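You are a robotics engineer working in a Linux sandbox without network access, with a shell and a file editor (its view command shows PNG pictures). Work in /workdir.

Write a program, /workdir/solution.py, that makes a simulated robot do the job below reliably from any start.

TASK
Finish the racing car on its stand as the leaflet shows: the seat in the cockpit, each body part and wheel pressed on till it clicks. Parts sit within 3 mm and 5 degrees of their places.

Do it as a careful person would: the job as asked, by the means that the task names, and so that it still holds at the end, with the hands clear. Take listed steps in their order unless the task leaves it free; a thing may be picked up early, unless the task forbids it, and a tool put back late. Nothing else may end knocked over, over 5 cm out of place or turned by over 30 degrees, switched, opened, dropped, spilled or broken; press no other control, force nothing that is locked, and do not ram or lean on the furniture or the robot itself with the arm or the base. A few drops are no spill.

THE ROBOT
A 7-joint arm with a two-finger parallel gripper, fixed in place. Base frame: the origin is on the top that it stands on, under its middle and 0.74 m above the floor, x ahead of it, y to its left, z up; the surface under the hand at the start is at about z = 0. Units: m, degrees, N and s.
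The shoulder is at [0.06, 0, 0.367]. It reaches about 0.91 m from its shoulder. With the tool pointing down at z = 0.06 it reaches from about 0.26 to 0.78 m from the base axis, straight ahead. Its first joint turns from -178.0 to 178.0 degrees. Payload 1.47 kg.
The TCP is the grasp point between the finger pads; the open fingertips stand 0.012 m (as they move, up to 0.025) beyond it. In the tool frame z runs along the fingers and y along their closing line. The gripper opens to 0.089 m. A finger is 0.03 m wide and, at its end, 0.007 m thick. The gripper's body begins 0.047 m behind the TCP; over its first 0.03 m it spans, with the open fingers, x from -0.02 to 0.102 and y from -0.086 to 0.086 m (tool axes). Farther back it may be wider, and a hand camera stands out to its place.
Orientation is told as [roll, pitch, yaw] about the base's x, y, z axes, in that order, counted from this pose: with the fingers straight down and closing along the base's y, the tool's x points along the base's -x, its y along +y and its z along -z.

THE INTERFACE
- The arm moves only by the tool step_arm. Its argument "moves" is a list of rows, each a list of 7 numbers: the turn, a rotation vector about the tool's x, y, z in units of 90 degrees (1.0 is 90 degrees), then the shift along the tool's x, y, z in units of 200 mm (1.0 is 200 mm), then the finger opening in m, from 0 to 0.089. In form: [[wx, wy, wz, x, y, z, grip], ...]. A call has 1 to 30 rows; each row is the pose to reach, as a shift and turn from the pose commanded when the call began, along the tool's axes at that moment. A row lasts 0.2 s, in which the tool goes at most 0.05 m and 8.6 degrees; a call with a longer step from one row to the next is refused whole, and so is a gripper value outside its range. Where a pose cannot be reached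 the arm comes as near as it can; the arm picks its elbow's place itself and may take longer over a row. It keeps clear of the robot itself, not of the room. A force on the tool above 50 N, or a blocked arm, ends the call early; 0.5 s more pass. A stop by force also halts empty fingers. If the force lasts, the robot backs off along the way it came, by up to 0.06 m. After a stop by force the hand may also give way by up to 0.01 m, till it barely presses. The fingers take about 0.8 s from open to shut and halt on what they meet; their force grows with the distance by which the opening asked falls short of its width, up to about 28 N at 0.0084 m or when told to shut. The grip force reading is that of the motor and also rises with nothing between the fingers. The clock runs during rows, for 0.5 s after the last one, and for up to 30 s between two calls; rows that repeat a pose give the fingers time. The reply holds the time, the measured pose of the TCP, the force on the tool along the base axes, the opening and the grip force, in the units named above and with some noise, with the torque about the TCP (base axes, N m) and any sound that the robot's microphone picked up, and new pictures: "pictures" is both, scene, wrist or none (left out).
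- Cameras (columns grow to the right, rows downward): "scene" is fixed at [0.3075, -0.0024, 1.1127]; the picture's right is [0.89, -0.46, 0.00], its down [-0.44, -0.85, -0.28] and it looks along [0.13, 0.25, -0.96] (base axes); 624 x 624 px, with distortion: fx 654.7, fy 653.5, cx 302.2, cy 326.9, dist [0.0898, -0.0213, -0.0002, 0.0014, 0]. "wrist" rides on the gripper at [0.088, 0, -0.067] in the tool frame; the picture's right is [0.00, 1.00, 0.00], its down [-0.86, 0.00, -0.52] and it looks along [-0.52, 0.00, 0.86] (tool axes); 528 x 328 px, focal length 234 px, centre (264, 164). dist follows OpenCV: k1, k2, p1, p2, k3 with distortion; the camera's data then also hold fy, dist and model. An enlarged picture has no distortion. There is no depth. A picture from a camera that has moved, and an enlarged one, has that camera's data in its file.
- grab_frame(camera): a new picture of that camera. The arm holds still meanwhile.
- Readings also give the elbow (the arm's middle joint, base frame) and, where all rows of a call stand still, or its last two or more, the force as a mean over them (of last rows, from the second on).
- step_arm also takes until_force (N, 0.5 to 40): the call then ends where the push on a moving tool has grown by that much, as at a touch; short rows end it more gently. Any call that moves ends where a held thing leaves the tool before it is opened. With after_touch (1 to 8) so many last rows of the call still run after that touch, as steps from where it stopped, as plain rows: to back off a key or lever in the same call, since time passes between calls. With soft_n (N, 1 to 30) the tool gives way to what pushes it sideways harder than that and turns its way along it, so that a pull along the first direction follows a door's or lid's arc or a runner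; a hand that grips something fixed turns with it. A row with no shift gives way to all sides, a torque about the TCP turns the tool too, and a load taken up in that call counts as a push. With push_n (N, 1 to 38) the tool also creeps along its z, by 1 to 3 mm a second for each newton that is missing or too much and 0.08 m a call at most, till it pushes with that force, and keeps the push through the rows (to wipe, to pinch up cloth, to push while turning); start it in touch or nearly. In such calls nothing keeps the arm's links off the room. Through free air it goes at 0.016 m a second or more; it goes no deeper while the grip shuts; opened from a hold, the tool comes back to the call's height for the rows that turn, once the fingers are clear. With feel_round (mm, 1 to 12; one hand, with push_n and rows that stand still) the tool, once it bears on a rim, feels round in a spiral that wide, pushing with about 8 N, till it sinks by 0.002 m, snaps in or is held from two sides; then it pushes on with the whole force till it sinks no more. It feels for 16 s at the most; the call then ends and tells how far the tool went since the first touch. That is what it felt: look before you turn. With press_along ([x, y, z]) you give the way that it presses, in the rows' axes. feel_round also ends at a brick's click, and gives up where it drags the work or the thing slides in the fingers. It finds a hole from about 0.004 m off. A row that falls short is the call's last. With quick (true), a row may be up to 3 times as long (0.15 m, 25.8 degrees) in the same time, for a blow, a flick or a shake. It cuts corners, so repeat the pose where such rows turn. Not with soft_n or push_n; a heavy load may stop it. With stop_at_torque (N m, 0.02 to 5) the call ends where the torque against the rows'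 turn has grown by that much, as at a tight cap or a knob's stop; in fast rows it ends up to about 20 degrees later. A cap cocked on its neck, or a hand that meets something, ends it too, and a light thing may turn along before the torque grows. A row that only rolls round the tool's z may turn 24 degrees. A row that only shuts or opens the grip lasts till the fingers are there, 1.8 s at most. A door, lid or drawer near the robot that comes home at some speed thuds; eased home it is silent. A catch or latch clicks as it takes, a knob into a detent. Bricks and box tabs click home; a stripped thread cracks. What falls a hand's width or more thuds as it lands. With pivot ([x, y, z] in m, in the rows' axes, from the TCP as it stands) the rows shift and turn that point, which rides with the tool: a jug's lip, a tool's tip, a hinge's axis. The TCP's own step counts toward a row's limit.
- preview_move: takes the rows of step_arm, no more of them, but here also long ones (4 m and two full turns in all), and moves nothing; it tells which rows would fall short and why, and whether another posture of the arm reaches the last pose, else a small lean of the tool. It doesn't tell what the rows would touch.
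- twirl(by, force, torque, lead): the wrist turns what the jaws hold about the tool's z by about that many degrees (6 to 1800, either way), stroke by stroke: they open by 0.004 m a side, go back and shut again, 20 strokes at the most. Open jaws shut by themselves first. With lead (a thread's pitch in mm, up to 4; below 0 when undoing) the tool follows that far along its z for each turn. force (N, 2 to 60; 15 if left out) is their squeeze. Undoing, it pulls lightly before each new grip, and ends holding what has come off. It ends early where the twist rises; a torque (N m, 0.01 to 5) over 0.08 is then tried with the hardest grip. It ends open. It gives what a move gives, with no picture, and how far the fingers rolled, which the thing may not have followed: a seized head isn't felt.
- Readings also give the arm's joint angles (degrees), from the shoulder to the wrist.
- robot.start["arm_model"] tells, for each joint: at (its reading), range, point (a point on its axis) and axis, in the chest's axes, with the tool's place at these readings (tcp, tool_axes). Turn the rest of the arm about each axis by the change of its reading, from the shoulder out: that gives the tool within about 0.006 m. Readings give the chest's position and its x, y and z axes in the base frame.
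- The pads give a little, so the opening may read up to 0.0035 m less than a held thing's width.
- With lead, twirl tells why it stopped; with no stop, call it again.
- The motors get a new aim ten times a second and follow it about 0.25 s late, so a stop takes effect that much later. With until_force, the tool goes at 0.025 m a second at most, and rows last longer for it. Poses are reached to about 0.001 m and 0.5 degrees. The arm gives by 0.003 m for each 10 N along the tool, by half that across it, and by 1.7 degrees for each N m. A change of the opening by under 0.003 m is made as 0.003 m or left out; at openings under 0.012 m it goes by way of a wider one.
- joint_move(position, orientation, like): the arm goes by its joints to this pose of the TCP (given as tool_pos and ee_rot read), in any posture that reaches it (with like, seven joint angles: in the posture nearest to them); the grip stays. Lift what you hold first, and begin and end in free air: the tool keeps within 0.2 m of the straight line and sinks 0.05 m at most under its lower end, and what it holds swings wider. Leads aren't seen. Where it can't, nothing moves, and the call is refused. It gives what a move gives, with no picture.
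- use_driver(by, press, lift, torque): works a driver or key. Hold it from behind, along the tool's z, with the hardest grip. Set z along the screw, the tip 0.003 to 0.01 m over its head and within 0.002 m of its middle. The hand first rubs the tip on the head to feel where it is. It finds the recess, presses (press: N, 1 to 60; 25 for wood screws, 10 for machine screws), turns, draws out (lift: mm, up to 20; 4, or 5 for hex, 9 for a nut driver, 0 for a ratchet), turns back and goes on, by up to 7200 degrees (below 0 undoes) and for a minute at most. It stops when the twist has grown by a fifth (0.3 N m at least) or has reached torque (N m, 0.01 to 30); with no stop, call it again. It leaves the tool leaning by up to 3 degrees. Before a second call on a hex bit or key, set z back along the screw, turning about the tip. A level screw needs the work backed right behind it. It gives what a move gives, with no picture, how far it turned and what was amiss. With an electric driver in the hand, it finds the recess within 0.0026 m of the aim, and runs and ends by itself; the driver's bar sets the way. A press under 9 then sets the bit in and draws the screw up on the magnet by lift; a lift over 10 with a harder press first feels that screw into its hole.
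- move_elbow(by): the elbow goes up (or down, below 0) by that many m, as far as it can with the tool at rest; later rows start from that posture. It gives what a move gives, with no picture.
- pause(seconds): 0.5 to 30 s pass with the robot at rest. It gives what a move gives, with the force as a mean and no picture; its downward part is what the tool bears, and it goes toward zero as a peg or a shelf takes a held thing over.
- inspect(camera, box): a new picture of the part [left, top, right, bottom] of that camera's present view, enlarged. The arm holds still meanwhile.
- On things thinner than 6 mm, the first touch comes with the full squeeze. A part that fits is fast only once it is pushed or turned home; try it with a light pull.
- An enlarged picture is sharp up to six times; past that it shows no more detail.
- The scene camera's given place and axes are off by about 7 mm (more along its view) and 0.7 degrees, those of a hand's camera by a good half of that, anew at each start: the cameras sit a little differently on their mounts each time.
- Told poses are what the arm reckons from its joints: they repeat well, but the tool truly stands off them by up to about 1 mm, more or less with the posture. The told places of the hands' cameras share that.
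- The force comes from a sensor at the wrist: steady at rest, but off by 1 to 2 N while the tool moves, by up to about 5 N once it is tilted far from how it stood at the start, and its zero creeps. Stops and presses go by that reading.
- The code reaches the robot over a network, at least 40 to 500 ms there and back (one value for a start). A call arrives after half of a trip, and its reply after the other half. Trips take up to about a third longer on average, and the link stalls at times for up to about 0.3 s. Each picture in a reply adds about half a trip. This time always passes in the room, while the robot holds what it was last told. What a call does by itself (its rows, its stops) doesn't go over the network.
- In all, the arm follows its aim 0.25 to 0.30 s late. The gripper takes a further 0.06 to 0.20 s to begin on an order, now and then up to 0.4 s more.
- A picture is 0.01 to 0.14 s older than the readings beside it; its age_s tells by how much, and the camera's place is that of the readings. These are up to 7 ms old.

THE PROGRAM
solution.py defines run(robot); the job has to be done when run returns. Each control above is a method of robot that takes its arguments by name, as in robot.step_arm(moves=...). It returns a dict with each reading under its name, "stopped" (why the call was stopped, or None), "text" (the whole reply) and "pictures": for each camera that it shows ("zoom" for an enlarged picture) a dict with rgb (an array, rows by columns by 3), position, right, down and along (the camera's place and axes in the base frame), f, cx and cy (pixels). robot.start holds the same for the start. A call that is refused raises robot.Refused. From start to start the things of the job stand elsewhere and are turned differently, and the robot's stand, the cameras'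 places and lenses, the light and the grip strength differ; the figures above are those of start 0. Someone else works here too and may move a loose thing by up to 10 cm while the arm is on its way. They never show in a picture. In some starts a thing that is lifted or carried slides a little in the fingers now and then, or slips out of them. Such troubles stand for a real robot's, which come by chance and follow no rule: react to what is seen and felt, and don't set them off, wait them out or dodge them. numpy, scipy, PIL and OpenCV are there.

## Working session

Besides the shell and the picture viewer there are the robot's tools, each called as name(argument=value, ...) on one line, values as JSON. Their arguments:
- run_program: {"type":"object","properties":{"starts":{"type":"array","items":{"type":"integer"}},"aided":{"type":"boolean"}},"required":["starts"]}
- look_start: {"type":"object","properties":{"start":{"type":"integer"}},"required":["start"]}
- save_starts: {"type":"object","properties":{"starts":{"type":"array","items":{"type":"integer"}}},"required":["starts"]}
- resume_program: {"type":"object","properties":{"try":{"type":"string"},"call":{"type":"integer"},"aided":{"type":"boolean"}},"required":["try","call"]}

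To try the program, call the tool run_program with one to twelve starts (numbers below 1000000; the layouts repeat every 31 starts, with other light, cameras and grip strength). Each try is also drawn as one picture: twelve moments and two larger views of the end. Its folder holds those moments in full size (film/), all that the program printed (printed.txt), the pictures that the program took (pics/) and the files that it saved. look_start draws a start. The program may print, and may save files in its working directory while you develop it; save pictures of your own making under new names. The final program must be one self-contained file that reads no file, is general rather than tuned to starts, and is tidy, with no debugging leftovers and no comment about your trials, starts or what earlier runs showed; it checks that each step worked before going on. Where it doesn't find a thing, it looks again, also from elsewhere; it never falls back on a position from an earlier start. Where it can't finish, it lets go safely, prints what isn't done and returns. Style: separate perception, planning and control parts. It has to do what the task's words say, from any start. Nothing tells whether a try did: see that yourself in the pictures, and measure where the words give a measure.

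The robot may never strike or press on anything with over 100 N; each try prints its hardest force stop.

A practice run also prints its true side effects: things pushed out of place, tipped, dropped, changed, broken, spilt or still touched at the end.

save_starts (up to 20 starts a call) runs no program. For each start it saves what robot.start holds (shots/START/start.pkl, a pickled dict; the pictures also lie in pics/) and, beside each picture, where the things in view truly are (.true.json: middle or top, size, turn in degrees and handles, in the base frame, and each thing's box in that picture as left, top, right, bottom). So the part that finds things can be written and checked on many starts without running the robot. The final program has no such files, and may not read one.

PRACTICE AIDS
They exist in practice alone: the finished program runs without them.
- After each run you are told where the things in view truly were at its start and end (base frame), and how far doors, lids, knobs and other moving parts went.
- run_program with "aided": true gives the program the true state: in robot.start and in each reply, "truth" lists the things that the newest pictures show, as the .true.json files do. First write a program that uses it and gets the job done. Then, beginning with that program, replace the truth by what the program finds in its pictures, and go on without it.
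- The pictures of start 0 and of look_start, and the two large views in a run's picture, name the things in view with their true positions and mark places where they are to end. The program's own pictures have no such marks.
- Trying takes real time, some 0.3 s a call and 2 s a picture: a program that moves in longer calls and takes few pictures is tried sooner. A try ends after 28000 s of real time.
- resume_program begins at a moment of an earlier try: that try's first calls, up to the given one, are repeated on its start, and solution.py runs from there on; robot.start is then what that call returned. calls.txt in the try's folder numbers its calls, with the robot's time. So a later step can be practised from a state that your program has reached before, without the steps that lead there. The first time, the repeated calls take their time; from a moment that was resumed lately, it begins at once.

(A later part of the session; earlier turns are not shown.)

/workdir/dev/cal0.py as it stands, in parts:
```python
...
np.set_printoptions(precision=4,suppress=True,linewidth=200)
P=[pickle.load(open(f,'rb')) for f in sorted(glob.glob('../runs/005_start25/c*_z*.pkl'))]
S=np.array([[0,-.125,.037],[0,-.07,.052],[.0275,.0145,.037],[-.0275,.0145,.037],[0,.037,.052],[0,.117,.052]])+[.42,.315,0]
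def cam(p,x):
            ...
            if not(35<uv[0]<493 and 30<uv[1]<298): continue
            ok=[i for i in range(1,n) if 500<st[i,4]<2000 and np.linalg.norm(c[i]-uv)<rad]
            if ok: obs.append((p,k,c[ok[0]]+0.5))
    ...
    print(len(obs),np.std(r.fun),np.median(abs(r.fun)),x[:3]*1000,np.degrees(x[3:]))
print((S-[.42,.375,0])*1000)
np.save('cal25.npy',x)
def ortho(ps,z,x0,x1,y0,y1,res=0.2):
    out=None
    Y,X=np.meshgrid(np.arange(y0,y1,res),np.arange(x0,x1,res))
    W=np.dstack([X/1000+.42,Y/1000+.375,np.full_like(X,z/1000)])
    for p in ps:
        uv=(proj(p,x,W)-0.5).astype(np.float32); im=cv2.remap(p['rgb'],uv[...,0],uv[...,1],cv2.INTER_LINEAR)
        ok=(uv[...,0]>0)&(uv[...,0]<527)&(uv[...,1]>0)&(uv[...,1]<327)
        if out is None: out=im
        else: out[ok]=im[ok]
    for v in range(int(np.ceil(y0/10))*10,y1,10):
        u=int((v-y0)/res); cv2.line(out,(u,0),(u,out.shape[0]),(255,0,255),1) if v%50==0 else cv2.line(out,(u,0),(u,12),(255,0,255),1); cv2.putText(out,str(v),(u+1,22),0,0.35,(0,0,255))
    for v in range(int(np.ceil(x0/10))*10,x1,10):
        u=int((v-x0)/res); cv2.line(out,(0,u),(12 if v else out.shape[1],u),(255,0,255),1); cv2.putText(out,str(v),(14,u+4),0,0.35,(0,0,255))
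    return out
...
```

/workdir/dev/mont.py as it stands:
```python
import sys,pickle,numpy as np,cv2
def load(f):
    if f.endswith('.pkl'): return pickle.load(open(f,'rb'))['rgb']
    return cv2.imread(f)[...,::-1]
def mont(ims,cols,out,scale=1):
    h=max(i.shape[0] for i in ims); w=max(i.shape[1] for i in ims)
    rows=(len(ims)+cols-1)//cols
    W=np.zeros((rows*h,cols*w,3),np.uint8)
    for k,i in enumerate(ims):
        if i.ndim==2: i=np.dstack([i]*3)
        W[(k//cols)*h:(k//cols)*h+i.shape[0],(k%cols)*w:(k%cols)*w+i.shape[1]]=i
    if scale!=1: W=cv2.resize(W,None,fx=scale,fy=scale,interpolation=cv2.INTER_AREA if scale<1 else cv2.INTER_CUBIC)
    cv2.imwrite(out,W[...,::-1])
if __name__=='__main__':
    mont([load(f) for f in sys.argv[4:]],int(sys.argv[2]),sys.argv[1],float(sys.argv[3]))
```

run_program(starts=[17], aided=true)

```text
start 17: the program ran to its end; ended at 99 s after 137 calls; force stops 0; side effects: none; picture: runs/007_start17/film.png
truly, at the start (base frame, m): racing seat middle [0.529, 0.261, 0.018], turned -90.0 degrees; front aerofoil middle [0.248, 0.306, 0.008], turned -67.0 degrees; nose cone middle [0.563, 0.17, 0.009], turned 70.0 degrees; left side pod middle [0.143, 0.254, 0.012], turned -81.0 degrees; right side pod middle [0.456, 0.039, 0.012], turned 104.0 degrees; engine cowl middle [0.459, 0.173, 0.018], turned -25.0 degrees; tail spoiler middle [0.336, 0.02, 0.021], turned 155.0 degrees; yellow-ringed slick tyre middle [0.156, 0.325, 0.024], turned 0.0 degrees; red-ringed slick tyre middle [0.08, 0.325, 0.024], turned 0.0 degrees; yellow-ringed slick tyre middle [0.484, 0.325, 0.024], turned 0.0 degrees; red-ringed slick tyre middle [0.56, 0.325, 0.024], turned 0.0 degrees
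truly, at the end (base frame, m): racing seat middle [0.529, 0.261, 0.018], turned -90.0 degrees; front aerofoil middle [0.248, 0.306, 0.008], turned -67.0 degrees; nose cone middle [0.563, 0.17, 0.009], turned 70.0 degrees; left side pod middle [0.143, 0.254, 0.012], turned -81.0 degrees; right side pod middle [0.456, 0.039, 0.012], turned 104.0 degrees; engine cowl middle [0.459, 0.173, 0.018], turned -25.0 degrees; tail spoiler middle [0.336, 0.02, 0.021], turned 155.0 degrees; yellow-ringed slick tyre middle [0.156, 0.325, 0.024], turned 0.0 degrees; red-ringed slick tyre middle [0.08, 0.325, 0.024], turned 0.0 degrees; yellow-ringed slick tyre middle [0.484, 0.325, 0.024], turned 0.0 degrees; red-ringed slick tyre middle [0.56, 0.325, 0.024], turned 0.0 degrees
9.5, 23.7, 51.8, -125.9] 10.2 None
jgo [ 43. -16.  -0. 150.  12.  39. -56.] [41.9, -16.0, 1.0, 150.5, 12.2, 39.3, -56.3] 15.8 None
jgo [ 32. -20.  -0. 160.   0.  40. -58.] [32.9, -20.0, -1.5, 160.3, -0.8, 39.4, -57.7] 19.1 None
jgo [ 51. -24.   0. 151. -24.  42.  68.] [49.1, -23.6, 2.5, 151.3, -22.2, 41.8, 66.8] 25.6 None
jgo [ 32. -19.  -0. 159.   0.  40.  32.] [32.0, -19.1, 0.2, 159.7, 0.3, 39.4, 32.0] 29.2 None
jgo [ 46.  -7.  -0. 148.   0.  39.  46.] [44.4, -7.2, 1.6, 148.3, 0.3, 38.8, 45.9] 34.4 None
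jgo [ 60.  -4.   0. 147. -35.  31.  90.] [57.0, -3.5, 3.3, 147.2, -34.8, 31.0, 89.4] 40.4 None
jgo [ 29.  28.  -0. 102.  16.  82.  22.] [27.6, 27.6, 1.1, 102.3, 15.9, 81.9, 21.9] 46.0 None
jgo [ 35. -25.  -0. 153.   0.  52. 125.] [34.8, -25.2, 0.2, 152.7, 0.2, 52.5, 124.9] 52.3 None
jgo [ 28. -23.  -0. 164.  15.  35. 105.] [27.2, -22.5, 0.6, 163.5, 15.9, 35.5, 105.0] 55.7 None
jgo [ 50.   0.   0. 138.  -8.  49. 146.] [46.7, 0.4, 3.4, 138.2, -8.5, 49.5, 146.2] 61.0 None
jgo [ 52.   3.  -0. 137.  -0.  40. 142.] [51.2, 2.9, 1.0, 136.6, -0.1, 40.7, 142.3] 65.4 None
jgo [ -8. -21.  -0. 165.  49.  54.  46.] [-7.5, -21.0, -0.2, 165.2, 49.0, 53.8, 46.0] 71.4 None
jgo [ -6.  14.   0. 122.  -0.  44.  -6.] [-6.0, 14.1, 0.2, 121.6, -0.3, 44.3, -5.6] 77.1 None
0.089 0.0888 0.0
0.06 0.06 0.1
0.045 0.0448 0.1
0.03 0.0301 0.0
0.02 0.02 0.1
0.012 0.012 0.1
0.0 0.0 22.7
stopped t: 97.3
tool_pos: [0.5498, -0.0493, 0.023]
ee_rot: [0.1, 0.0, 180.0]
force: [0.0, 0.0, 1.0]
moment: [0.0, 0.02, 0.01]
gripper_width: 0.0499
finger_force: 0.7
joint angles: [-5.8, 38.6, 0.0, 120.9, -0.5, 20.5, -5.3]
elbow: [0.2829, -0.0231, 0.5631]
joints allow a turn about the tool's z of: [220.0, -210.0]
chest position: [0.0, 0.0001, 0.3671]
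chest axes: [[1.0, 0.0, 0.0], [0.0, 1.0, 0.0], [0.0, 0.0, 1.0]]
stopped in row 1: the force on the tool changed by as much as was asked; the commanded pose now lies on the row's line, as far along as the tool got
t: 97.3
tool_pos: [0.5498, -0.0493, 0.023]
ee_rot: [0.1, 0.0, 180.0]
force: [0.0, 0.0, 1.0]
moment: [0.0, 0.02, 0.01]
gripper_width: 0.0499
finger_force: 0.7
joint angles: [-5.8, 38.6, 0.0, 120.9, -0.5, 20.5, -5.3]
elbow: [0.2829, -0.0231, 0.5631]
joints allow a turn about the tool's z of: [220.0, -210.0]
chest position: [0.0, 0.0001, 0.3671]
chest axes: [[1.0, 0.0, 0.0], [0.0, 1.0, 0.0], [0.0, 0.0, 1.0]]
stopped in row 1: the force on the tool changed by as much as was asked; the commanded pose now lies on the row's line, as far along as the tool got
```

```bash
cd /workdir; R=runs/007_start17; python3 dev/mont.py v/a.png 3 1 $R/f89_w.pkl $R/f45_w.pkl $R/f00_w.pkl $R/f45_z.pkl $R/f20_z.pkl $R/f00_z.pkl $R/c09_z?.pkl; cd dev; sed -i 's#runs/005_start25/c\*_z\*#runs/007_start17/c*_z*#; s/\.42,\.315/.32,.265/; s/\[\.42,\.375,0\]/[.32,.325,0]/; s#X/1000+.42,Y/1000+.375#X/1000+.32,Y/1000+.325#; s/cal25/cal17/; s/500<st\[i,4\]<2000/250<st[i,4]<2500/' cal0.py; sed -i '$d' cal0.py; echo 'mont([ortho([P[3],P[1],P[2]],z,-65,65,-210,85) for z in (46,)],1,"../v/b.png")' >> cal0.py; python3 cal0.py
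```

```text
90 4.97618115973687 0.5767486839656115 [ 0.6261  0.9135 -2.2903] [-0.0324  0.3514  0.2142]
90 1.3186231469101404 0.5556824579090573 [ 0.5761  0.9344 -2.274 ] [-0.0249  0.3661  0.2119]
89 1.0688287257557842 0.499986685343103 [ 0.5702  0.913  -2.314 ] [-0.0319  0.3693  0.2091]
[[   0.1758 -191.1647   35.9169]
 [   0.2333 -132.9971   52.6923]
 [  29.0973  -42.922    36.7672]
 [ -28.1838  -42.7526   38.0642]
 [   0.4063  -18.7408   52.0549]
 [   0.4351   64.9797   52.1843]]
```

View /workdir/v/a.png

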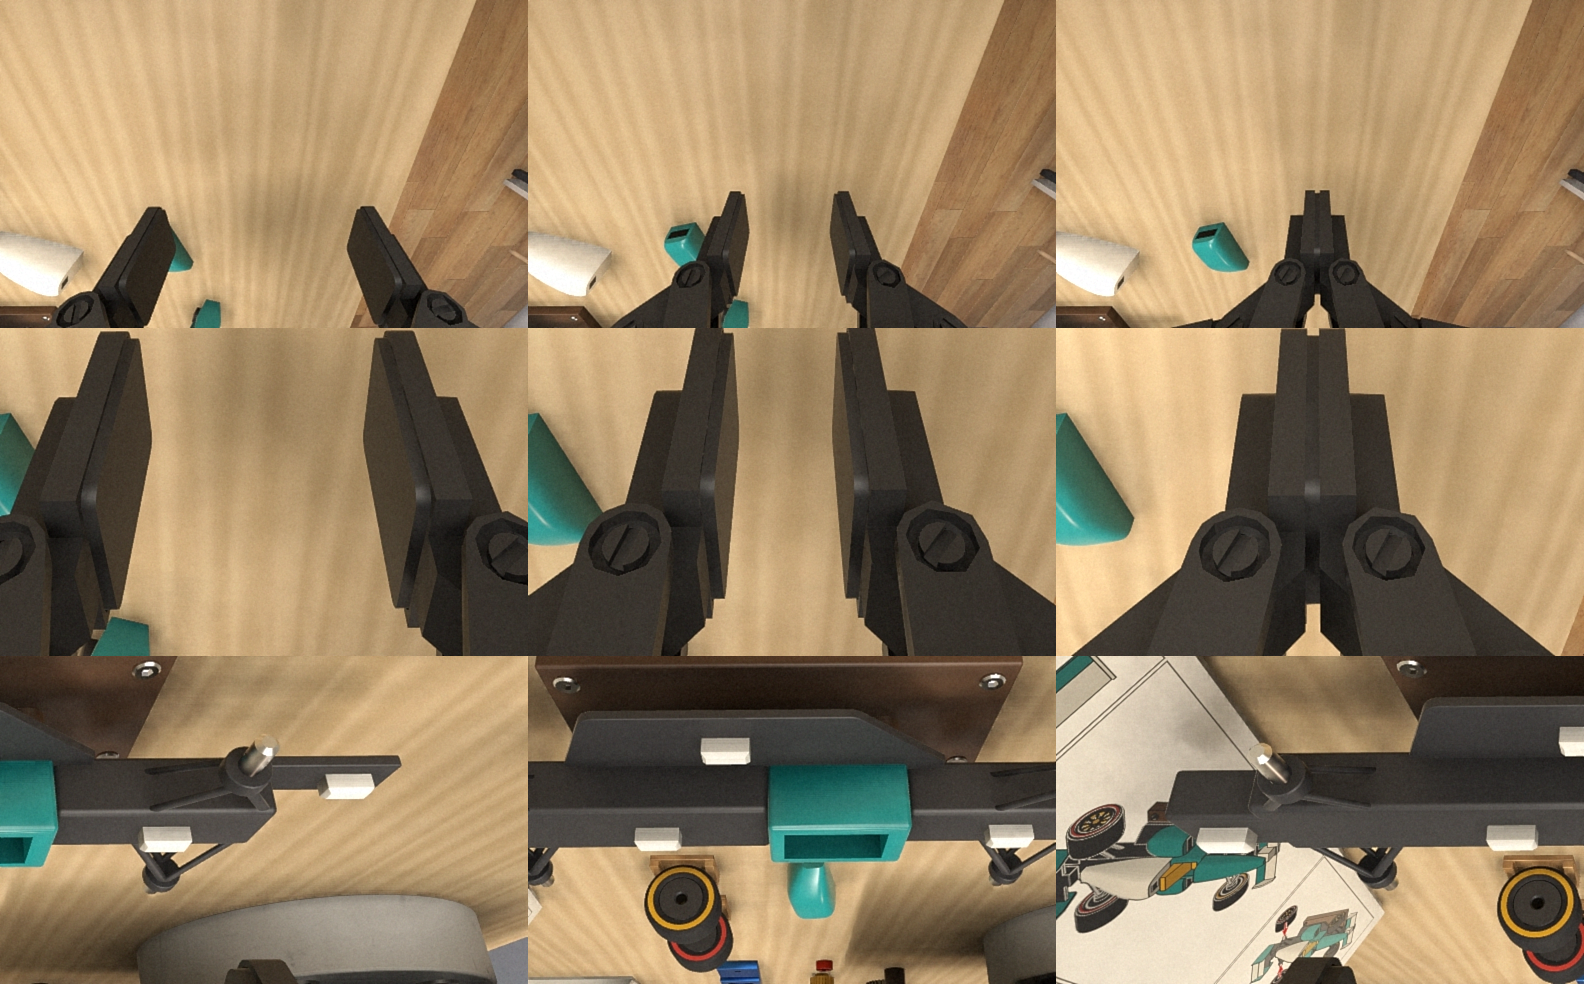

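View /workdir/v/b.png

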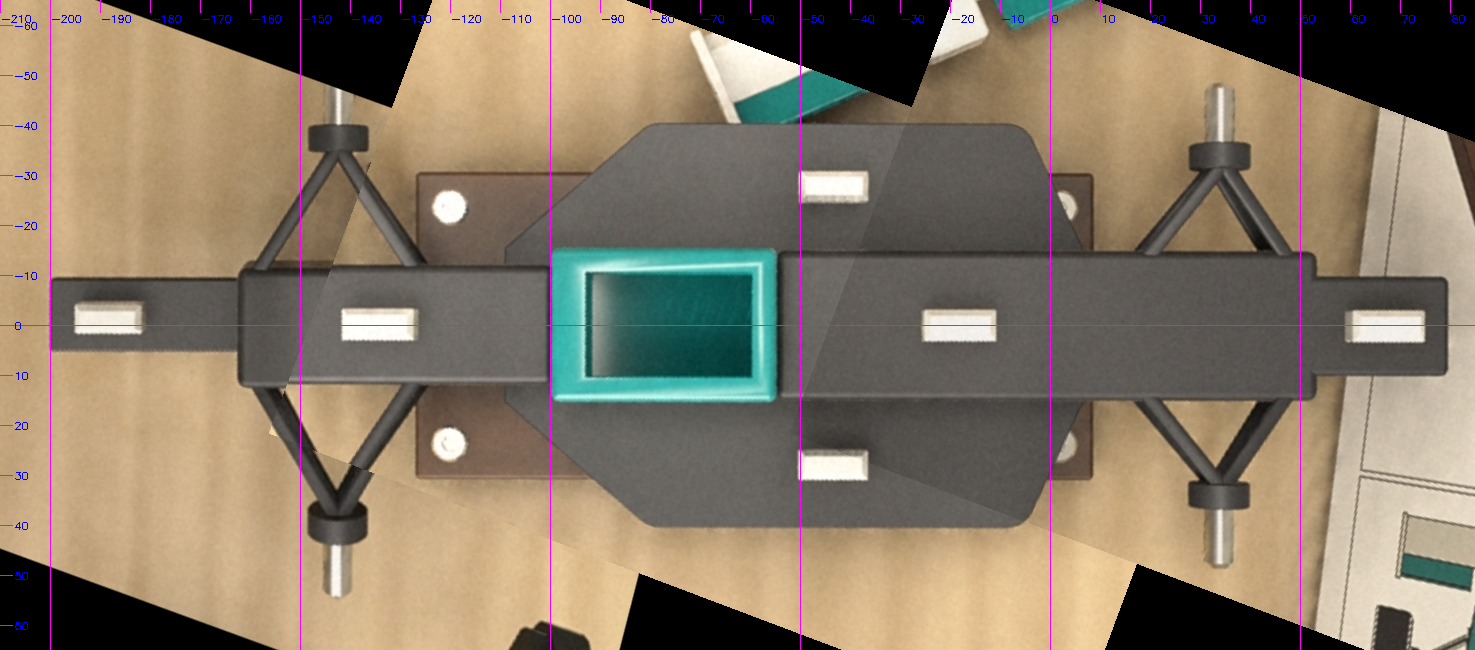

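```bash
mkdir -p /workdir/src; cd /workdir/src; cat > 10_geometry.py <<'EOF'
import itertools
import math

import cv2
import numpy as np
from scipy.spatial import ConvexHull

MM = 0.001
EX, EY, EZ = np.eye(3)


# ======================================================================
# Geometry: poses are 4 x 4 matrices, things are unions of convex solids
# ======================================================================

def pose(rotation=np.eye(3), position=(0.0, 0.0, 0.0)):
    matrix = np.eye(4)
    matrix[:3, :3], matrix[:3, 3] = rotation, position
    return matrix


def shift(*xyz):
    return pose(position=xyz[0] if len(xyz) == 1 else xyz)


def rotation(vector):
    return cv2.Rodrigues(np.array(vector, float))[0]


def rotation_vector(matrix):
    return cv2.Rodrigues(np.ascontiguousarray(matrix[:3, :3]))[0].ravel()


def turn(axis, degrees):
    return pose(rotation(np.asarray(axis) * math.radians(degrees)))


def nudge(six):
    """The pose for three shifts followed by a rotation vector."""
    return pose(rotation(six[3:6]), six[:3])


def inverse(matrix):
    return pose(matrix[:3, :3].T, -matrix[:3, :3].T @ matrix[:3, 3])


def carry(matrix, points):
    return np.asarray(points) @ matrix[:3, :3].T + matrix[:3, 3]


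def heading(matrix):
    """Degrees by which a pose's y axis is turned about the vertical."""
    return math.degrees(math.atan2(-matrix[0, 1], matrix[1, 1]))


def apart(first, second):
    """Distance (m) and angle (degrees) between two poses."""
    step = inverse(first) @ second
    return np.linalg.norm(step[:3, 3]), math.degrees(np.linalg.norm(rotation_vector(step)))


def wrap(degrees):
    return (degrees + 180.0) % 360.0 - 180.0


class Solid:
    """A convex piece, given by points in mm. Its outline is matched to pictures unless it is plain."""

    def __init__(self, stuff, points, plain=False):
        self.stuff, self.plain = stuff, plain
        self.points = np.array(points, float) * MM
        hull = ConvexHull(self.points)
        self.faces = hull.simplices
        self.planes = np.unique(hull.equations.round(7), axis=0)
        self.middle = (self.points.min(0) + self.points.max(0)) / 2
        self.radius = np.linalg.norm(self.points - self.middle, axis=1).max()

    def hit(self, eye, rays):
        """How far each ray from the eye runs till it enters the solid; infinite where it misses."""
        gaps = self.planes[:, :3] @ eye + self.planes[:, 3]
        rates = rays @ self.planes[:, :3].T
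        rates[np.abs(rates) < 1e-9] = 1e-9
        runs = -gaps / rates
        enter = np.where(rates < 0, runs, 0.0).max(1)
        leave = np.where(rates > 0, runs, np.inf).min(1)
        return np.where(enter < leave, enter, np.inf)

    def clearance(self, points):
        """A lower bound on the distance of each point from the solid; negative inside."""
        return (points @ self.planes[:, :3].T + self.planes[:, 3]).max(1)


def corners(x, y, z, bevel=0.0):
    """Corner points of a box with these ranges, its edges cut by the bevel."""
    if not bevel:
        return list(itertools.product(x, y, z))
    inner = [(low + bevel, high - bevel) for low, high in (x, y, z)]
    return corners(x, *inner[1:]) + corners(inner[0], y, inner[2]) + corners(*inner[:2], z)


def prism(x, outline):
    """Points of an outline in y and z, drawn out over a range of x."""
    return [(side, y, z) for side in x for y, z in outline]


def lathe(y, z, profile, sides=20):
    """Points of a round piece along x through (y, z); the profile lists (x, radius)."""
    angles = np.arange(sides) * 2 * math.pi / sides
    return [(x, y + r * math.cos(a), z + r * math.sin(a)) for x, r in profile for a in angles]


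def loft(stations, squareness):
    """Points of a shell on a flat foot; the stations list (y, left, right, height)."""
    angles = np.radians([0, 6, 18, 32, 45, 58, 72, 84, 90])
    arch = np.c_[np.cos(angles), np.sin(angles)].clip(0) ** (2 / squareness)
    arch = np.r_[arch, arch[:-1] * [-1, 1]]
    return [((left + right) / 2 + (right - left) / 2 * across, y, height * up)
            for y, left, right, height in stations for across, up in arch]


def mirrored(points):
    return [(-x, y, z) for x, y, z in points]


def both_sides(stuff, points, plain=False):
    return [Solid(stuff, points, plain), Solid(stuff, mirrored(points), plain)]
EOF
cat > 30_edges.py <<'EOF'


# ======================================================================
# Perception: colours, outlines and fitting a shape to pictures
# ======================================================================

TINTS = {
    "wood": (0.00, 0.00, 0.00),
    "white": (0.10, -0.14, 0.24),
    "teal": (-0.35, -1.05, 0.30),
    "yellow": (-0.15, 0.12, -0.95),
    "dark": (-0.90, -0.16, 0.30),
    "brown": (-0.90, 0.08, 0.18),
    "steel": (-0.15, -0.13, 0.22),
}
TINT_SPREAD = np.array([0.45, 0.10, 0.10])
STUFFS = list(TINTS)
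TINT_TABLE = np.array([TINTS[stuff] for stuff in STUFFS])


def log_colours(rgb):
    """Brightness, redness and blueness on a log scale."""
    red, green, blue = np.moveaxis(np.log(rgb + 15.0), -1, 0)
    return np.stack([green, red - green, blue - green], -1)


class View:
    """A picture with its camera. The mount is the camera's true pose in its told pose."""

    def __init__(self, picture, wood, mount=np.eye(4)):
        self.rgb = picture["rgb"].astype(np.float32)
        self.f, self.centre = picture["f"], np.array([picture["cx"], picture["cy"]])
        self.size = np.array(self.rgb.shape[1::-1])
        axes = np.column_stack([picture["right"], picture["down"], picture["along"]])
        left, _, right = np.linalg.svd(axes)
        self.told = pose(left @ right, picture["position"])
        self.camera = self.told @ mount
        self.tints = (log_colours(cv2.GaussianBlur(self.rgb, (0, 0), 0.7)) - wood).astype(np.float32)

    def pixels(self, seen):
        """Where points in the camera's axes fall in the picture."""
        return seen[..., :2] / np.maximum(seen[..., 2:], 1e-3) * self.f + self.centre

    def project(self, points):
        return self.pixels(carry(inverse(self.camera), points))

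    def rays(self, pixels):
        """Directions through pixels, in the camera's axes, with a depth of one."""
        return np.c_[(pixels - self.centre) / self.f, np.ones(len(pixels))]

    def onto_level(self, pixels, height):
        rays = self.rays(pixels) @ self.camera[:3, :3].T
        runs = (height - self.camera[2, 3]) / np.minimum(rays[:, 2:], -1e-3)
        return self.camera[:3, 3] + rays * runs

    def holds(self, pixels, margin=0):
        return ((pixels > margin) & (pixels < self.size - margin)).all(-1)

    def sample(self, layer, pixels):
        grid = (pixels - 0.5).astype(np.float32)
        return cv2.remap(layer, grid[..., 0], grid[..., 1], cv2.INTER_LINEAR, borderMode=cv2.BORDER_REPLICATE)


def first_hits(rays, bodies):
    """Depth, stuff and body number of what each camera ray meets first; bodies are (solids, pose in the camera)."""
    depth, stuff, owner = np.full(len(rays), np.inf), np.zeros(len(rays), int), np.full(len(rays), -1)
    units = rays / np.linalg.norm(rays, axis=1, keepdims=True)
    for number, (solids, seen) in enumerate(bodies):
        eye, local = inverse(seen)[:3, 3], rays @ seen[:3, :3]
        middles = carry(seen, [solid.middle for solid in solids])
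        misses = (middles ** 2).sum(1)[:, None] - (middles @ units.T).clip(0) ** 2
        for solid, miss in zip(solids, misses):
            near = np.flatnonzero(miss < solid.radius ** 2)
            if len(near):
                runs = solid.hit(eye, local[near])
                first = runs < depth[near]
                chosen = near[first]
                depth[chosen], stuff[chosen], owner[chosen] = runs[first], STUFFS.index(solid.stuff), number
    return depth, stuff, owner


class Outline:
    """Points on the visible borders between a shape's stuffs and what lies beside them."""

    def __init__(self, view, solids, seen, others, spacing):
        points, normals, stuffs, self.origins = [np.zeros((0, 3))], [np.zeros((0, 2))], [], []
        for number, solid in enumerate(solids):
            ahead = carry(seen, solid.points)
            if solid.plain or ahead[:, 2].min() < 0.01:
                continue
            flat = view.pixels(ahead)
            ring = cv2.convexHull(flat.astype(np.float32), returnPoints=False).ravel()
            follow = np.roll(ring, -1)
            sides = flat[follow] - flat[ring]
            lengths = np.linalg.norm(sides, axis=1) + 1e-9
            ends = np.cumsum(lengths)
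            stops = np.arange(spacing / 2, ends[-1], spacing)
            side = np.searchsorted(ends, stops)
            share = 1 - (ends[side] - stops) / lengths[side]
            first, second = solid.points[ring[side]], solid.points[follow[side]]
            points.append(first + share[:, None] * (second - first))
            normals.append(sides[side, ::-1] * [1, -1] / lengths[side, None])
            stuffs += [STUFFS.index(solid.stuff)] * len(side)
            self.origins += zip([number] * len(side), ring[side], follow[side], share)
        self.points, self.normals = np.concatenate(points), np.concatenate(normals)
        self.inner = self.outer = np.array(stuffs, int)
        self.origins = np.array(self.origins).reshape(-1, 4)
        self.pixels = view.pixels(carry(seen, self.points))
        self.keep(view.holds(self.pixels, 3))
        rays = view.rays(np.r_[self.pixels - self.normals, self.pixels + 2 * self.normals])
        depth, stuff, owner = (part.reshape(2, -1) for part in first_hits(rays, [(solids, seen)] + others))
        own_depth = carry(seen, self.points)[:, 2]
        self.outer = stuff[1]
        self.keep((owner[0] == 0) & (stuff[0] == self.inner) & (stuff[1] != self.inner)
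                  & (depth[1] > own_depth - 3 * MM - 4 * own_depth / view.f))

    def keep(self, chosen):
        for name in ("points", "normals", "pixels", "inner", "outer", "origins"):
            setattr(self, name, getattr(self, name)[chosen])

    def match(self, view, reach):
        """Looks across the outline for the change of stuff; sets each point's offset (px) and strength."""
        self.offsets = self.strengths = np.zeros(len(self.points))
        if not len(self.points):
            return self
        reach = int(math.ceil(reach))
        span = int(np.clip(reach // 3, 3, 8))
        steps = np.arange(-reach - span, reach + span) + 0.5
        lines = self.pixels[:, None] + self.normals[:, None] * steps[:, None]
        along = self.normals[:, None, ::-1] * [1, -1]
        tints, rgb = (sum(view.sample(layer, lines + k * along) for k in (-1.2, 0, 1.2)) / 3
                      for layer in (view.tints, view.rgb))
        change = TINT_TABLE[self.inner] - TINT_TABLE[self.outer]
        weights = change / TINT_SPREAD ** 2
        weights /= (weights * change).sum(1, keepdims=True)
        inside = ((tints - TINT_TABLE[self.outer][:, None]) * weights[:, None]).sum(2).clip(-0.3, 1.3)
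        sums = np.c_[np.zeros(len(inside)), np.cumsum(inside, 1)]
        at = np.arange(span, span + 2 * reach + 1)
        falls = sum((2 * sums[:, at] - sums[:, at - k] - sums[:, at + k]) / k for k in (2, span)) / 2
        best = (falls * (1 - 0.4 * np.linspace(-1, 1, len(at)) ** 2)).argmax(1)
        rows = np.arange(len(best))
        window = rgb[rows[:, None], at[best][:, None] + np.arange(-3, 3)]
        slopes = (np.diff(window, axis=1) * (window[:, -1:] - window[:, :1])).sum(2).clip(1e-6) ** 2
        self.offsets = best - reach + slopes @ np.arange(-2, 3) / slopes.sum(1)
        self.strengths = (falls[rows, best] / 0.6).clip(0, 1) * view.holds(lines[rows, at[best]], 3)
        return self
EOF
cd ../dev; cat > lib.py <<'EOF'
import glob,pickle,sys,os,numpy as np,cv2
np.set_printoptions(precision=3,suppress=True,linewidth=200)
for f in sorted(glob.glob('/workdir/src/*.py')):
    exec(compile(open(f).read(),f,'exec'))
from mont import mont
def wood_of(rgb):
    L=log_colours(cv2.GaussianBlur(rgb.astype(np.float32),(0,0),1.5)).reshape(-1,3)
    m=(L[:,1]-L[:,2]>0.33)&(L[:,1]-L[:,2]<0.9)&(L[:,0]>4.6)
    return np.median(L[m],0)
def draw(view,outs,scale=1):
    im=cv2.resize(view.rgb.astype(np.uint8),None,fx=scale,fy=scale,interpolation=cv2.INTER_CUBIC)
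    for o in outs:
        for p,n,d,s in zip(o.pixels,o.normals,o.offsets,o.strengths):
            a=tuple(int(v*16) for v in p*scale-0.5); b=tuple(int(v*16) for v in (p+n*d)*scale-0.5)
            if s>0.3: cv2.line(im,a,b,(0,0,255),1,8,4)
            cv2.circle(im,a,12,(255,0,0) if s>0.3 else (255,0,255),-1,8,4)
    return im
def shapefit(build,P,views,place,x0,xsig,others=lambda v,x:[],reaches=(20,14,10,6,4,4,3),sig=3.0,fixed=(),spacing=5,vsig=0.0004,reg=None):
    """build(P)->solids; place(x,view)->body pose in camera; per-view shifts are free with prior vsig"""
    keys=[k for k in P if k not in fixed]; P=dict(P); P0=dict(P); x=np.array(x0,float); nv=len(views); sh=np.zeros((nv,3)); nk=len(keys); nx=len(x)
    for reach in reaches:
        S=build(P); dS=[]
        for k in keys:
            Q=dict(P); Q[k]+=0.01; dS.append([(a.points-b.points)/0.01 for a,b in zip(build(Q),S)])
        offs=np.r_[0,np.cumsum([len(s.points) for s in S])]; dV=np.array([np.concatenate(d) for d in dS]).reshape(nk,offs[-1],3)
        Js=[];rs=[];ws=[];outs=[]
        for i,v in enumerate(views):
            seen=shift(sh[i])@place(x,v); o=Outline(v,S,seen,others(v,x),spacing).match(v,reach); outs.append(o)
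            if not len(o.points): continue
            C=carry(seen,o.points); g=np.c_[o.normals*v.f/C[:,2:],-(o.normals*C[:,:2]).sum(1)*v.f/C[:,2]**2]
            J=np.zeros((len(C),nk+nx+3*nv)); n,a,b=o.origins[:,:3].astype(int).T; t=o.origins[:,3:]
            dP=dV[:,offs[n]+a]*(1-t)+dV[:,offs[n]+b]*t; J[:,:nk]=np.einsum('knj,nj->nk',dP,g@seen[:3,:3])
            for j in range(nx):
                y=x.copy(); y[j]+=1e-6; J[:,nk+j]=((carry(shift(sh[i])@place(y,v),o.points)-C)*g).sum(1)/1e-6
            J[:,nk+nx+3*i:nk+nx+3*i+3]=g; Js.append(J); rs.append(o.offsets); ws.append(o.strengths**2)
        J=np.vstack(Js); r=np.concatenate(rs); w=np.concatenate(ws)
        prior=np.r_[np.full(nk,sig),xsig,np.full(3*nv,vsig)]; cur=np.r_[[P[k]-P0[k] for k in keys],x-x0,sh.ravel()]
        d=np.zeros(J.shape[1]); c=max(0.6,reach/4)
        for it in range(6):
            W=w/(1+((r-J@d)/c)**2)/ (c*2)**2
            H=J.T@(J*W[:,None])+np.diag(1/prior**2); d=np.linalg.solve(H,J.T@(W*r)-cur/prior**2)
        for k,e in zip(keys,d): P[k]+=e
        x+=d[nk:nk+nx]; sh+=d[nk+nx:].reshape(-1,3)
        print('reach',reach,'n',len(r),'med',np.median(abs(r[w>0.3])).round(2),'strong',(w>0.3).mean().round(2))
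    sd=np.sqrt(np.diag(np.linalg.inv(H)))
    print(', '.join(f'{k}={P[k]:.2f}'+(f'(?{s:.1f})' if s>0.25 else '') for k,s in zip(keys,sd)))
    print('x',x*1000,'view shifts rms',sh.std(0)*1000)
    return P,x,outs,sh
EOF
cat > fit_chassis.py <<'EOF'
from lib import *
P=dict(tg0=-140,tgw=7.5,tgz0=30,tgz1=33,fb0=-102,fbw=12,fbz0=31,fbz1=49,ck0=-39.5,ck1=5,ckw=15,ckz0=33,ckz1=56,rb1=113,rbw=14.5,rbz0=32,rbz1=49,tl1=139,tlw=9.5,tlz0=35,tlz1=49,
 flw=41,fl0=-50,flw0=16,fl1=-20,fl2=55,fl3=68,flw3=15,flz0=31.5,flz1=34,sw=3,sl=7,sh=6,sc=1.2,sy0=-131.2,sy1=-73,sy2=17.2,sx2=28.6,sy3=41.3,sy4=125,sl0=7,sl2=7,
 fay=-83,faz=41,fc0=36,fc1=41,fs=54,ray=94,raz=41,rc0=31.5,rc1=37,rs=49,cr=6,ar=2.9,stw=36,st0=-79,st1=79,stz=8,bev=0.7)
def stud(x,y,z,l,p): return corners((x-p['sw'],x+p['sw']),(y-l,y+l),(z,z+p['sh']-p['sc']))+corners((x-p['sw']+p['sc'],x+p['sw']-p['sc']),(y-l+p['sc'],y+l-p['sc']),(z+p['sh'],))
def build(p):
    pm=lambda w:(-w,w); b=p['bev']
    S=[Solid('dark',corners(pm(p['tgw']),(p['tg0'],p['fb0']+3),(p['tgz0'],p['tgz1']),0.4)),
       Solid('dark',corners(pm(p['fbw']),(p['fb0'],p['ck0']),(p['fbz0'],p['fbz1']),b)),
       Solid('teal',corners(pm(p['ckw']),(p['ck0'],p['ck1']),(p['flz1'],p['ckz1']),b)),
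       Solid('dark',corners(pm(p['rbw']),(p['ck1'],p['rb1']),(p['rbz0'],p['rbz1']),b)),
       Solid('dark',corners(pm(p['tlw']),(p['rb1']-3,p['tl1']),(p['tlz0'],p['tlz1']),b)),
       Solid('dark',[(s*x,y,z) for s in(-1,1) for z in(p['flz0'],p['flz1']) for x,y in((p['flw0'],p['fl0']),(p['flw'],p['fl1']),(p['flw'],p['fl2']),(p['flw3'],p['fl3']))]),
       Solid('brown',corners(pm(p['stw']),(p['st0'],p['st1']),(0,p['stz']),0.4))]
    S+=[Solid('white',stud(0,p['sy0'],p['tgz1'],p['sl0'],p)),Solid('white',stud(0,p['sy1'],p['fbz1'],p['sl'],p)),Solid('white',stud(0,p['sy3'],p['rbz1'],p['sl'],p)),Solid('white',stud(0,p['sy4'],p['tlz1'],p['sl'],p))]
    S+=both_sides('white',stud(p['sx2'],p['sy2'],p['flz1'],p['sl2'],p))
    for a in 'fr':
        y,z,c0,c1,s=p[a+'ay'],p[a+'az'],p[a+'c0'],p[a+'c1'],p[a+'s']
        S+=both_sides('dark',lathe(y,z,[(c0,p['cr']),(c1,p['cr'])]))+both_sides('steel',lathe(y,z,[(c1,p['ar']),(s-1.2,p['ar']),(s,p['ar']-1.2)],12))
        S+=both_sides('dark',corners((10,),(y-20,y+20),(33,48))+corners((c0,),(y-3,y+3),(z-3,z+3)),True)
    return S
if __name__=='__main__':
    pics=[pickle.load(open(f,'rb')) for f in sorted(glob.glob('../runs/007_start17/c*_z*.pkl'))]
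    V=[View(p,wood_of(p['rgb'])) for p in pics]
    c=np.load('cal17.npy')
    def place(x,v): return inverse(v.told@nudge(x[:6]))@shift(.32+x[6],.265+x[7],0)@turn(EZ,np.degrees(x[8]))
    P,x,outs,sh=shapefit(build,P,V,place,np.r_[c,0.0003,0,0],np.r_[[.003]*3,[.01]*3,.002,.002,.02],reaches=(14,10,8,6,4,4,3,3),fixed=('ckz0','sy3'))
    pickle.dump((P,x),open('chassis.pkl','wb'))
    mont([draw(V[i],[outs[i]]) for i in (3,4,5,12,19,20,21,22,35)],3,'../v/a.png')
EOF
time python3 fit_chassis.py
```

```text
reach 14 n 13341 med 1.39 strong 0.69
reach 10 n 13036 med 0.31 strong 0.67
reach 8 n 13007 med 0.25 strong 0.68
reach 6 n 13012 med 0.22 strong 0.67
reach 4 n 13005 med 0.2 strong 0.66
reach 4 n 13016 med 0.18 strong 0.66
reach 3 n 13013 med 0.18 strong 0.65
reach 3 n 13026 med 0.17 strong 0.65
tg0=-144.62, tgw=7.91, tgz0=28.95, tgz1=32.65, fb0=-102.54, fbw=11.85, fbz0=30.95, fbz1=49.45, ck0=-38.78, ck1=5.39, ckw=15.00, ckz1=55.47, rb1=112.93, rbw=14.79, rbz0=30.66(?0.3), rbz1=49.27, tl1=139.14, tlw=9.91, tlz0=33.46(?0.4), tlz1=49.25, flw=41.88, fl0=-50.60, flw0=16.07, fl1=-20.70, fl2=57.15, fl3=69.14(?0.4), flw3=15.97(?0.8), flz0=30.67, flz1=33.20, sw=3.04, sl=6.97, sh=6.43, sc=1.53, sy0=-130.80, sy1=-72.75, sy2=17.29, sx2=28.56, sy4=125.23, sl0=6.89, sl2=7.00, fay=-82.68, faz=49.72, fc0=35.17, fc1=39.87, fs=51.69, ray=94.04, raz=44.00, rc0=31.50, rc1=36.42, rs=48.15, cr=5.90, ar=1.85, stw=33.90, st0=-73.74, st1=76.04, stz=9.06(?0.3), bev=1.07
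x [ 0.693  0.768 -2.92  -1.235  6.015  2.284  0.224  0.031 -0.583] view shifts rms [0.162 0.103 0.095]
real	0m8.618s
user	0m8.624s
sys	0m0.510s
```

View /workdir/v/a.png

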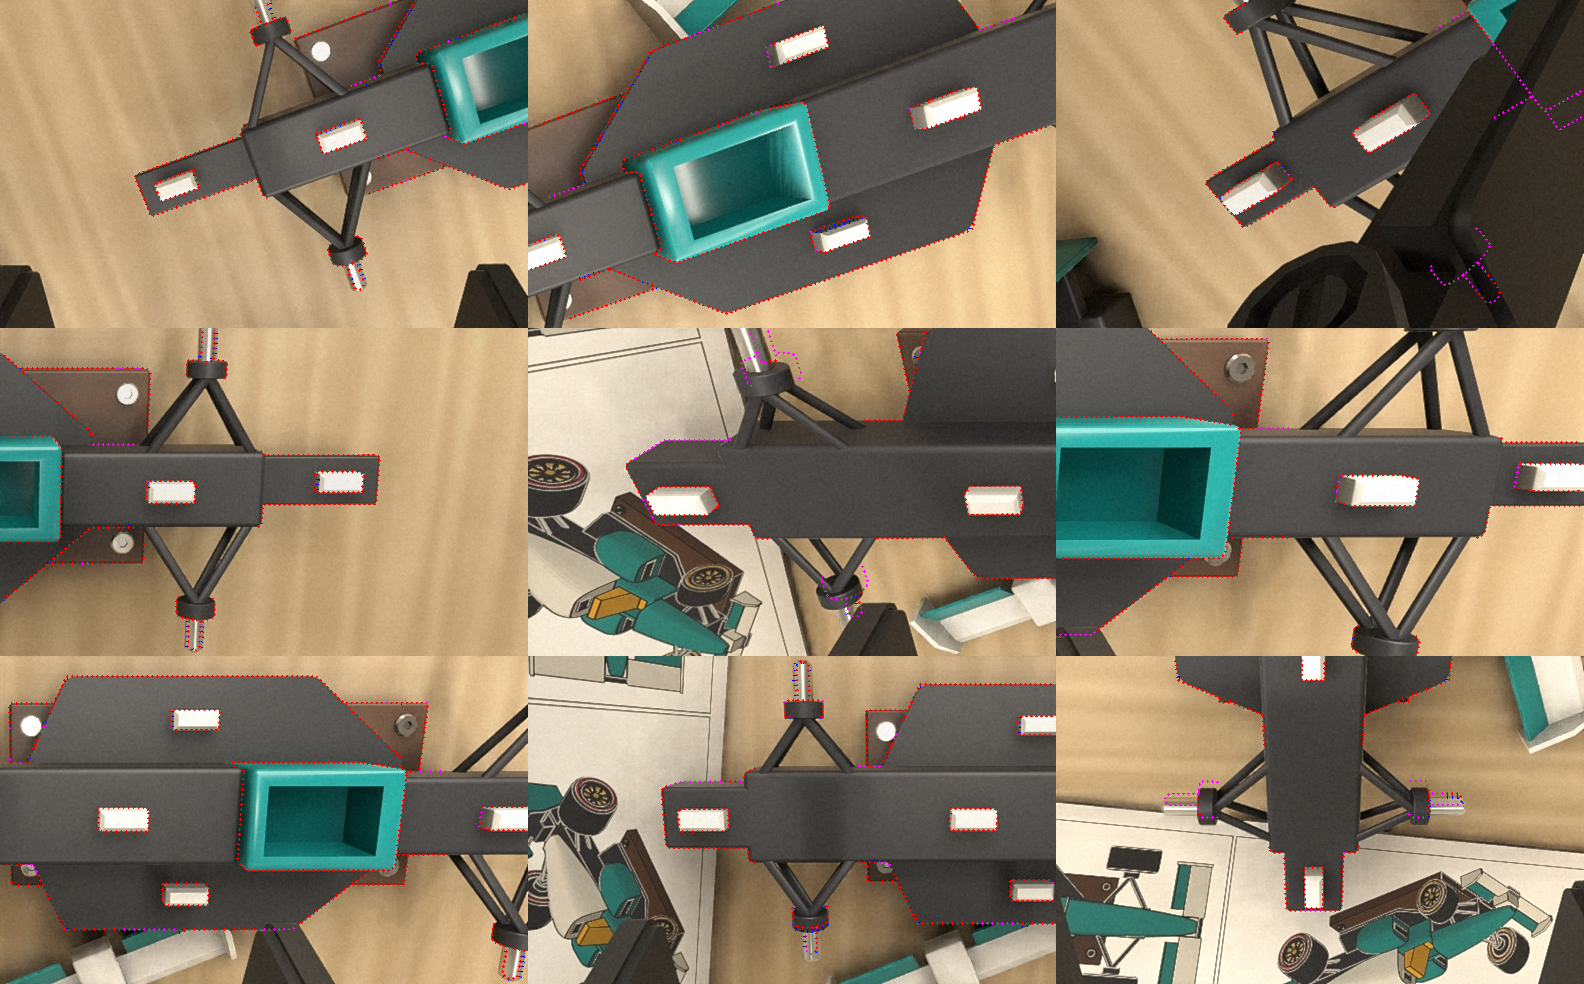

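```bash
cd /workdir/dev; sed -i 's/faz=41/faz=49.5/; s/raz=41/raz=49.5/; s/fs=54/fs=52/; s/rs=49/rs=48.3/; s/tg0=-140/tg0=-144/;s/fc0=36,fc1=41/fc0=35,fc1=40/; s/stw=36,st0=-79,st1=79/stw=34,st0=-74,st1=76/; s/(s,p\[.ar.\]-1.2)\],12))/(s,p["ar"]-1.2)],12),True)/' fit_chassis.py; python3 fit_chassis.py | tail -2
cat > fit_parts.py <<'EOF'
from lib import *
MOUNT=nudge(pickle.load(open('chassis.pkl','rb'))[1][:6])
T=pickle.load(open('../runs/006_start17/truth.pkl','rb'))
pm=lambda w:(-w,w)
def views(i,skip=()):
    V=[]
    for f in sorted(glob.glob(f'../runs/006_start17/p{i}_*_z.pkl')):
        if any(s in f for s in skip): continue
        p=pickle.load(open(f,'rb')); V.append(View(p,wood_of(p['rgb']),MOUNT))
    return V
def seat(p):
    b=p['b']; w=p['w']
    back=[(p['y0'],p['h0']),(p['y1'],p['h0']),(p['y2'],p['h1']-b),(p['y2']-b,p['h1']),(p['y3']+b,p['h1']),(p['y3'],p['h1']-b)]
    ins=[(p['y0']+b,p['h0']),(p['y1']-b,p['h0']),(p['y2']-b,p['h1']-b),(p['y3']+b,p['h1']-b)]
    return [Solid('yellow',corners(pm(w),(-p['l'],p['l']),(0,p['h0']),b)),Solid('yellow',prism(pm(w-b),back)+prism(pm(w),ins))]
def lofter(stuff,ys,flat=None):
    def f(p):
        Y=np.interp(ys,[ys[0],ys[-1]],[-p['l'],p['l']])
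        return [Solid(stuff,loft([(y,(-p['in'] if flat else -p[f'w{k}']),p[f'w{k}'],p[f'h{k}']) for k,y in enumerate(Y)],p['e']))]
    return f
def lp(l,ws,hs,e,**k): return dict(l=l,e=e,**{f'w{i}':w for i,w in enumerate(ws)},**{f'h{i}':h for i,h in enumerate(hs)},**k)
def spoiler(p):
    plate=prism((p['xi'],p['xo']),[(p['a0'],0),(p['a1'],0),(p['b1'],p['bz1']),(p['c1'],p['cz1']),(p['c0'],p['cz0']),(p['b0'],p['bz0'])])
    S=both_sides('teal',plate)
    for k in 'mn':
        S.append(Solid('white',prism(pm(p['xi']),[(p[k+'y0'],p[k+'z0']),(p[k+'y0'],p[k+'z0']-p['t']),(p[k+'y1'],p[k+'z1']-p['t']),(p[k+'y1'],p[k+'z1'])])))
    S.append(Solid('dark',corners(pm(p['kw']),(p['k0'],p['k1']),(0,p['kh']),0.6)))
    S.append(Solid('dark',corners(pm(p['xi']),(p['r0'],p['r1']),(p['rz0'],p['rz1']))))
    return S
def foil(p):
    S=[Solid('white',corners(pm(p['kw']),(p['k0'],p['k1']),(0,p['kh']),0.7))]
    S+=both_sides('white',prism((p['mx'],p['xi']),[(p['m0'],p['mz0']),(p['m0'],p['mz0']+1),(p['m1'],p['mz1']),(p['m1'],p['mz1']-1.5)]))
    S+=both_sides('teal',prism((p['fx'],p['xi']),[(p['f0'],p['fz0']),(p['f0'],p['fz0']-1.2),(p['f1'],p['fz1']-1.2),(p['f1'],p['fz1'])]))
    S+=both_sides('white',prism((p['xi'],p['xo']),[(p['a0'],0),(p['a1'],0),(p['a2'],p['az']),(p['a3'],p['az3']),(p['a0'],p['az0'])]))
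    return S
def tyre(p):
    w=p['w'];r=p['r']
    return [Solid('dark',lathe(0,p['z'],[(-w,r-p['b']),(-w+p['c'],r),(w-p['c'],r),(w,r-p['b'])],32))]
NY=[-50,-44,-34,-20,0,25,50]; PY=[-28,-25,-19,-8,2,10,18,24,28]; CY=[-50,-46,-38,-26,-12,5,28,50]
J={'seat':(0,seat,dict(w=10,l=15.5,h0=9,h1=36,y0=1,y1=15.5,y2=16,y3=10,b=0.8),()),
 'nose':(2,lofter('teal',NY),lp(50.5,[4,6,8,10,12,13.3,14],[6,8.5,11,13.5,16,17.5,18],3.5),()),
 'pod':(4,lofter('teal',PY,True),lp(28.5,[12,13,13,13,13,11,7,1,-3],[19,22,23,23,22,20,16,11,8],4,**{'in':13}),()),
 'cowl':(5,lofter('white',CY),lp(50.5,[12.5,13.5,14.5,14.5,14,12,9,6],[32,34,35,34,30,24,16,8],3.5),()),
 'spoiler':(6,spoiler,dict(xi=26,xo=28.5,a0=-8,a1=8,b1=13.5,bz1=18,c1=13.5,cz1=41,c0=-13.5,cz0=38,b0=-13.5,bz0=20,my0=-11,mz0=30,my1=1,mz1=31,ny0=1,nz0=33,ny1=12,nz1=39,t=1.5,kw=7,k0=-10,k1=10,kh=12,r0=-4,r1=9,rz0=8,rz1=10),()),
 'foil':(1,foil,dict(kw=7.5,k0=-10,k1=11,kh=14,mx=7,xi=50,xo=52.5,m0=-13,mz0=1,m1=4,mz1=4,fx=13,f0=3,fz0=6,f1=12,fz1=10,a0=-14.5,a1=14.5,a2=14.5,az=15,a3=-2,az3=14,az0=6),('_135','_180','_225','_270')),
 'ytyre':(9,tyre,dict(w=10,r=21,b=2.5,c=2,z=24),()),'rtyre':(10,tyre,dict(w=13,r=21,b=2.5,c=2,z=24),())}
if __name__=='__main__':
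  ims=[]
  for name in sys.argv[1:]:
    i,build,P,skip=J[name]; V=views(i,skip); t=T[i]; print(name,t['size'])
    def place(x,v): return inverse(v.camera)@shift(t['centre'][0]+x[0],t['centre'][1]+x[1],x[3])@turn(EZ,t['yaw']+np.degrees(x[2]))
    P,x,outs,sh=shapefit(build,P,V,place,np.zeros(4),np.array([.0004,.0004,.01,.0003]),reaches=(24,20,14,10,8,6,4,4,3,3),spacing=4,vsig=0.0002,sig=2.0)
    pickle.dump(P,open(name+'.pkl','wb'))
    k=np.linspace(0,len(V)-1,4).round().astype(int)
    ims+=[draw(V[j],[outs[j]])[:,64:464] for j in k]
  mont(ims,4,'../v/a.png')
EOF
python3 fit_parts.py seat nose pod cowl | grep -v 'reach [12864]'
```

```text
tg0=-144.63, tgw=7.91, tgz0=28.99, tgz1=32.70, fb0=-102.54, fbw=11.85, fbz0=30.99, fbz1=49.50, ck0=-38.79, ck1=5.38, ckw=15.00, ckz1=55.53, rb1=112.95, rbw=14.80, rbz0=30.73, rbz1=49.32, tl1=139.15, tlw=9.92, tlz0=33.53(?0.4), tlz1=49.32, flw=41.89, fl0=-50.60, flw0=16.07, fl1=-20.70, fl2=57.15, fl3=69.14(?0.4), flw3=15.96(?0.8), flz0=30.72, flz1=33.25, sw=3.04, sl=6.97, sh=6.44, sc=1.54, sy0=-130.81, sy1=-72.75, sy2=17.29, sx2=28.56, sy4=125.24, sl0=6.89, sl2=7.00, fay=-82.72, faz=49.73, fc0=35.17, fc1=39.89, fs=52.00(?3.0), ray=93.26, raz=49.42, rc0=31.14, rc1=35.91, rs=48.30(?3.0), cr=5.90, ar=2.90(?3.0), stw=33.89, st0=-73.72, st1=76.04, stz=9.15(?0.3), bev=1.08
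x [ 0.697  0.824 -2.977 -1.113  6.007  2.224  0.224  0.028 -0.557] view shifts rms [0.164 0.102 0.088]
seat [0.02, 0.032, 0.036]
reach 3 n 1489 med 0.2 strong 0.89
reach 3 n 1488 med 0.19 strong 0.89
w=9.89, l=15.84, h0=8.83, h1=35.71, y0=0.16, y1=15.80, y2=15.92, y3=8.77, b=0.89
x [ 0.127 -0.65   7.782 -0.276] view shifts rms [0.14  0.118 0.027]
nose [0.028, 0.101, 0.018]
reach 3 n 1385 med 0.14 strong 0.76
reach 3 n 1385 med 0.13 strong 0.76
l=50.32, e=4.94(?0.4), w0=4.31, w1=6.09, w2=7.85, w3=9.48, w4=11.11, w5=12.47, w6=13.62, h0=4.50(?0.4), h1=6.93(?0.3), h2=9.81(?0.3), h3=12.85(?0.3), h4=15.68(?0.3), h5=17.41(?0.3), h6=17.84
x [ 0.126 -0.805  2.15  -0.373] view shifts rms [0.05  0.08  0.017]
pod [0.026, 0.057, 0.023]
reach 3 n 1321 med 0.16 strong 0.52
reach 3 n 1321 med 0.15 strong 0.52
l=28.42, e=4.71(?0.3), w0=10.60(?0.4), w1=11.84(?0.4), w2=12.33(?0.4), w3=12.20(?0.4), w4=12.32(?0.4), w5=10.41(?0.4), w6=7.19(?0.4), w7=1.00(?2.0), w8=-0.40(?0.4), h0=20.09(?0.3), h1=22.49(?0.3), h2=23.06(?0.3), h3=22.61, h4=21.74(?0.3), h5=19.32(?0.3), h6=15.92, h7=11.00(?2.0), h8=9.46(?0.3), in=13.10(?0.4)
x [ 0.035 -0.099  5.779 -0.315] view shifts rms [0.09  0.101 0.02 ]
cowl [0.029, 0.101, 0.035]
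reach 3 n 1253 med 0.14 strong 0.76
reach 3 n 1257 med 0.12 strong 0.76
l=50.47, e=4.23, w0=13.14(?0.3), w1=14.17, w2=14.69, w3=14.55(?0.5), w4=14.58, w5=12.89, w6=9.83, w7=6.04, h0=32.94(?0.4), h1=35.20(?0.3), h2=35.18(?0.4), h3=32.99(?0.4), h4=29.40(?0.4), h5=23.06(?0.3), h6=14.31(?0.5), h7=6.87(?0.3)
x [ 0.57  -0.248 -0.576 -0.121] view shifts rms [0.046 0.123 0.02 ]
```

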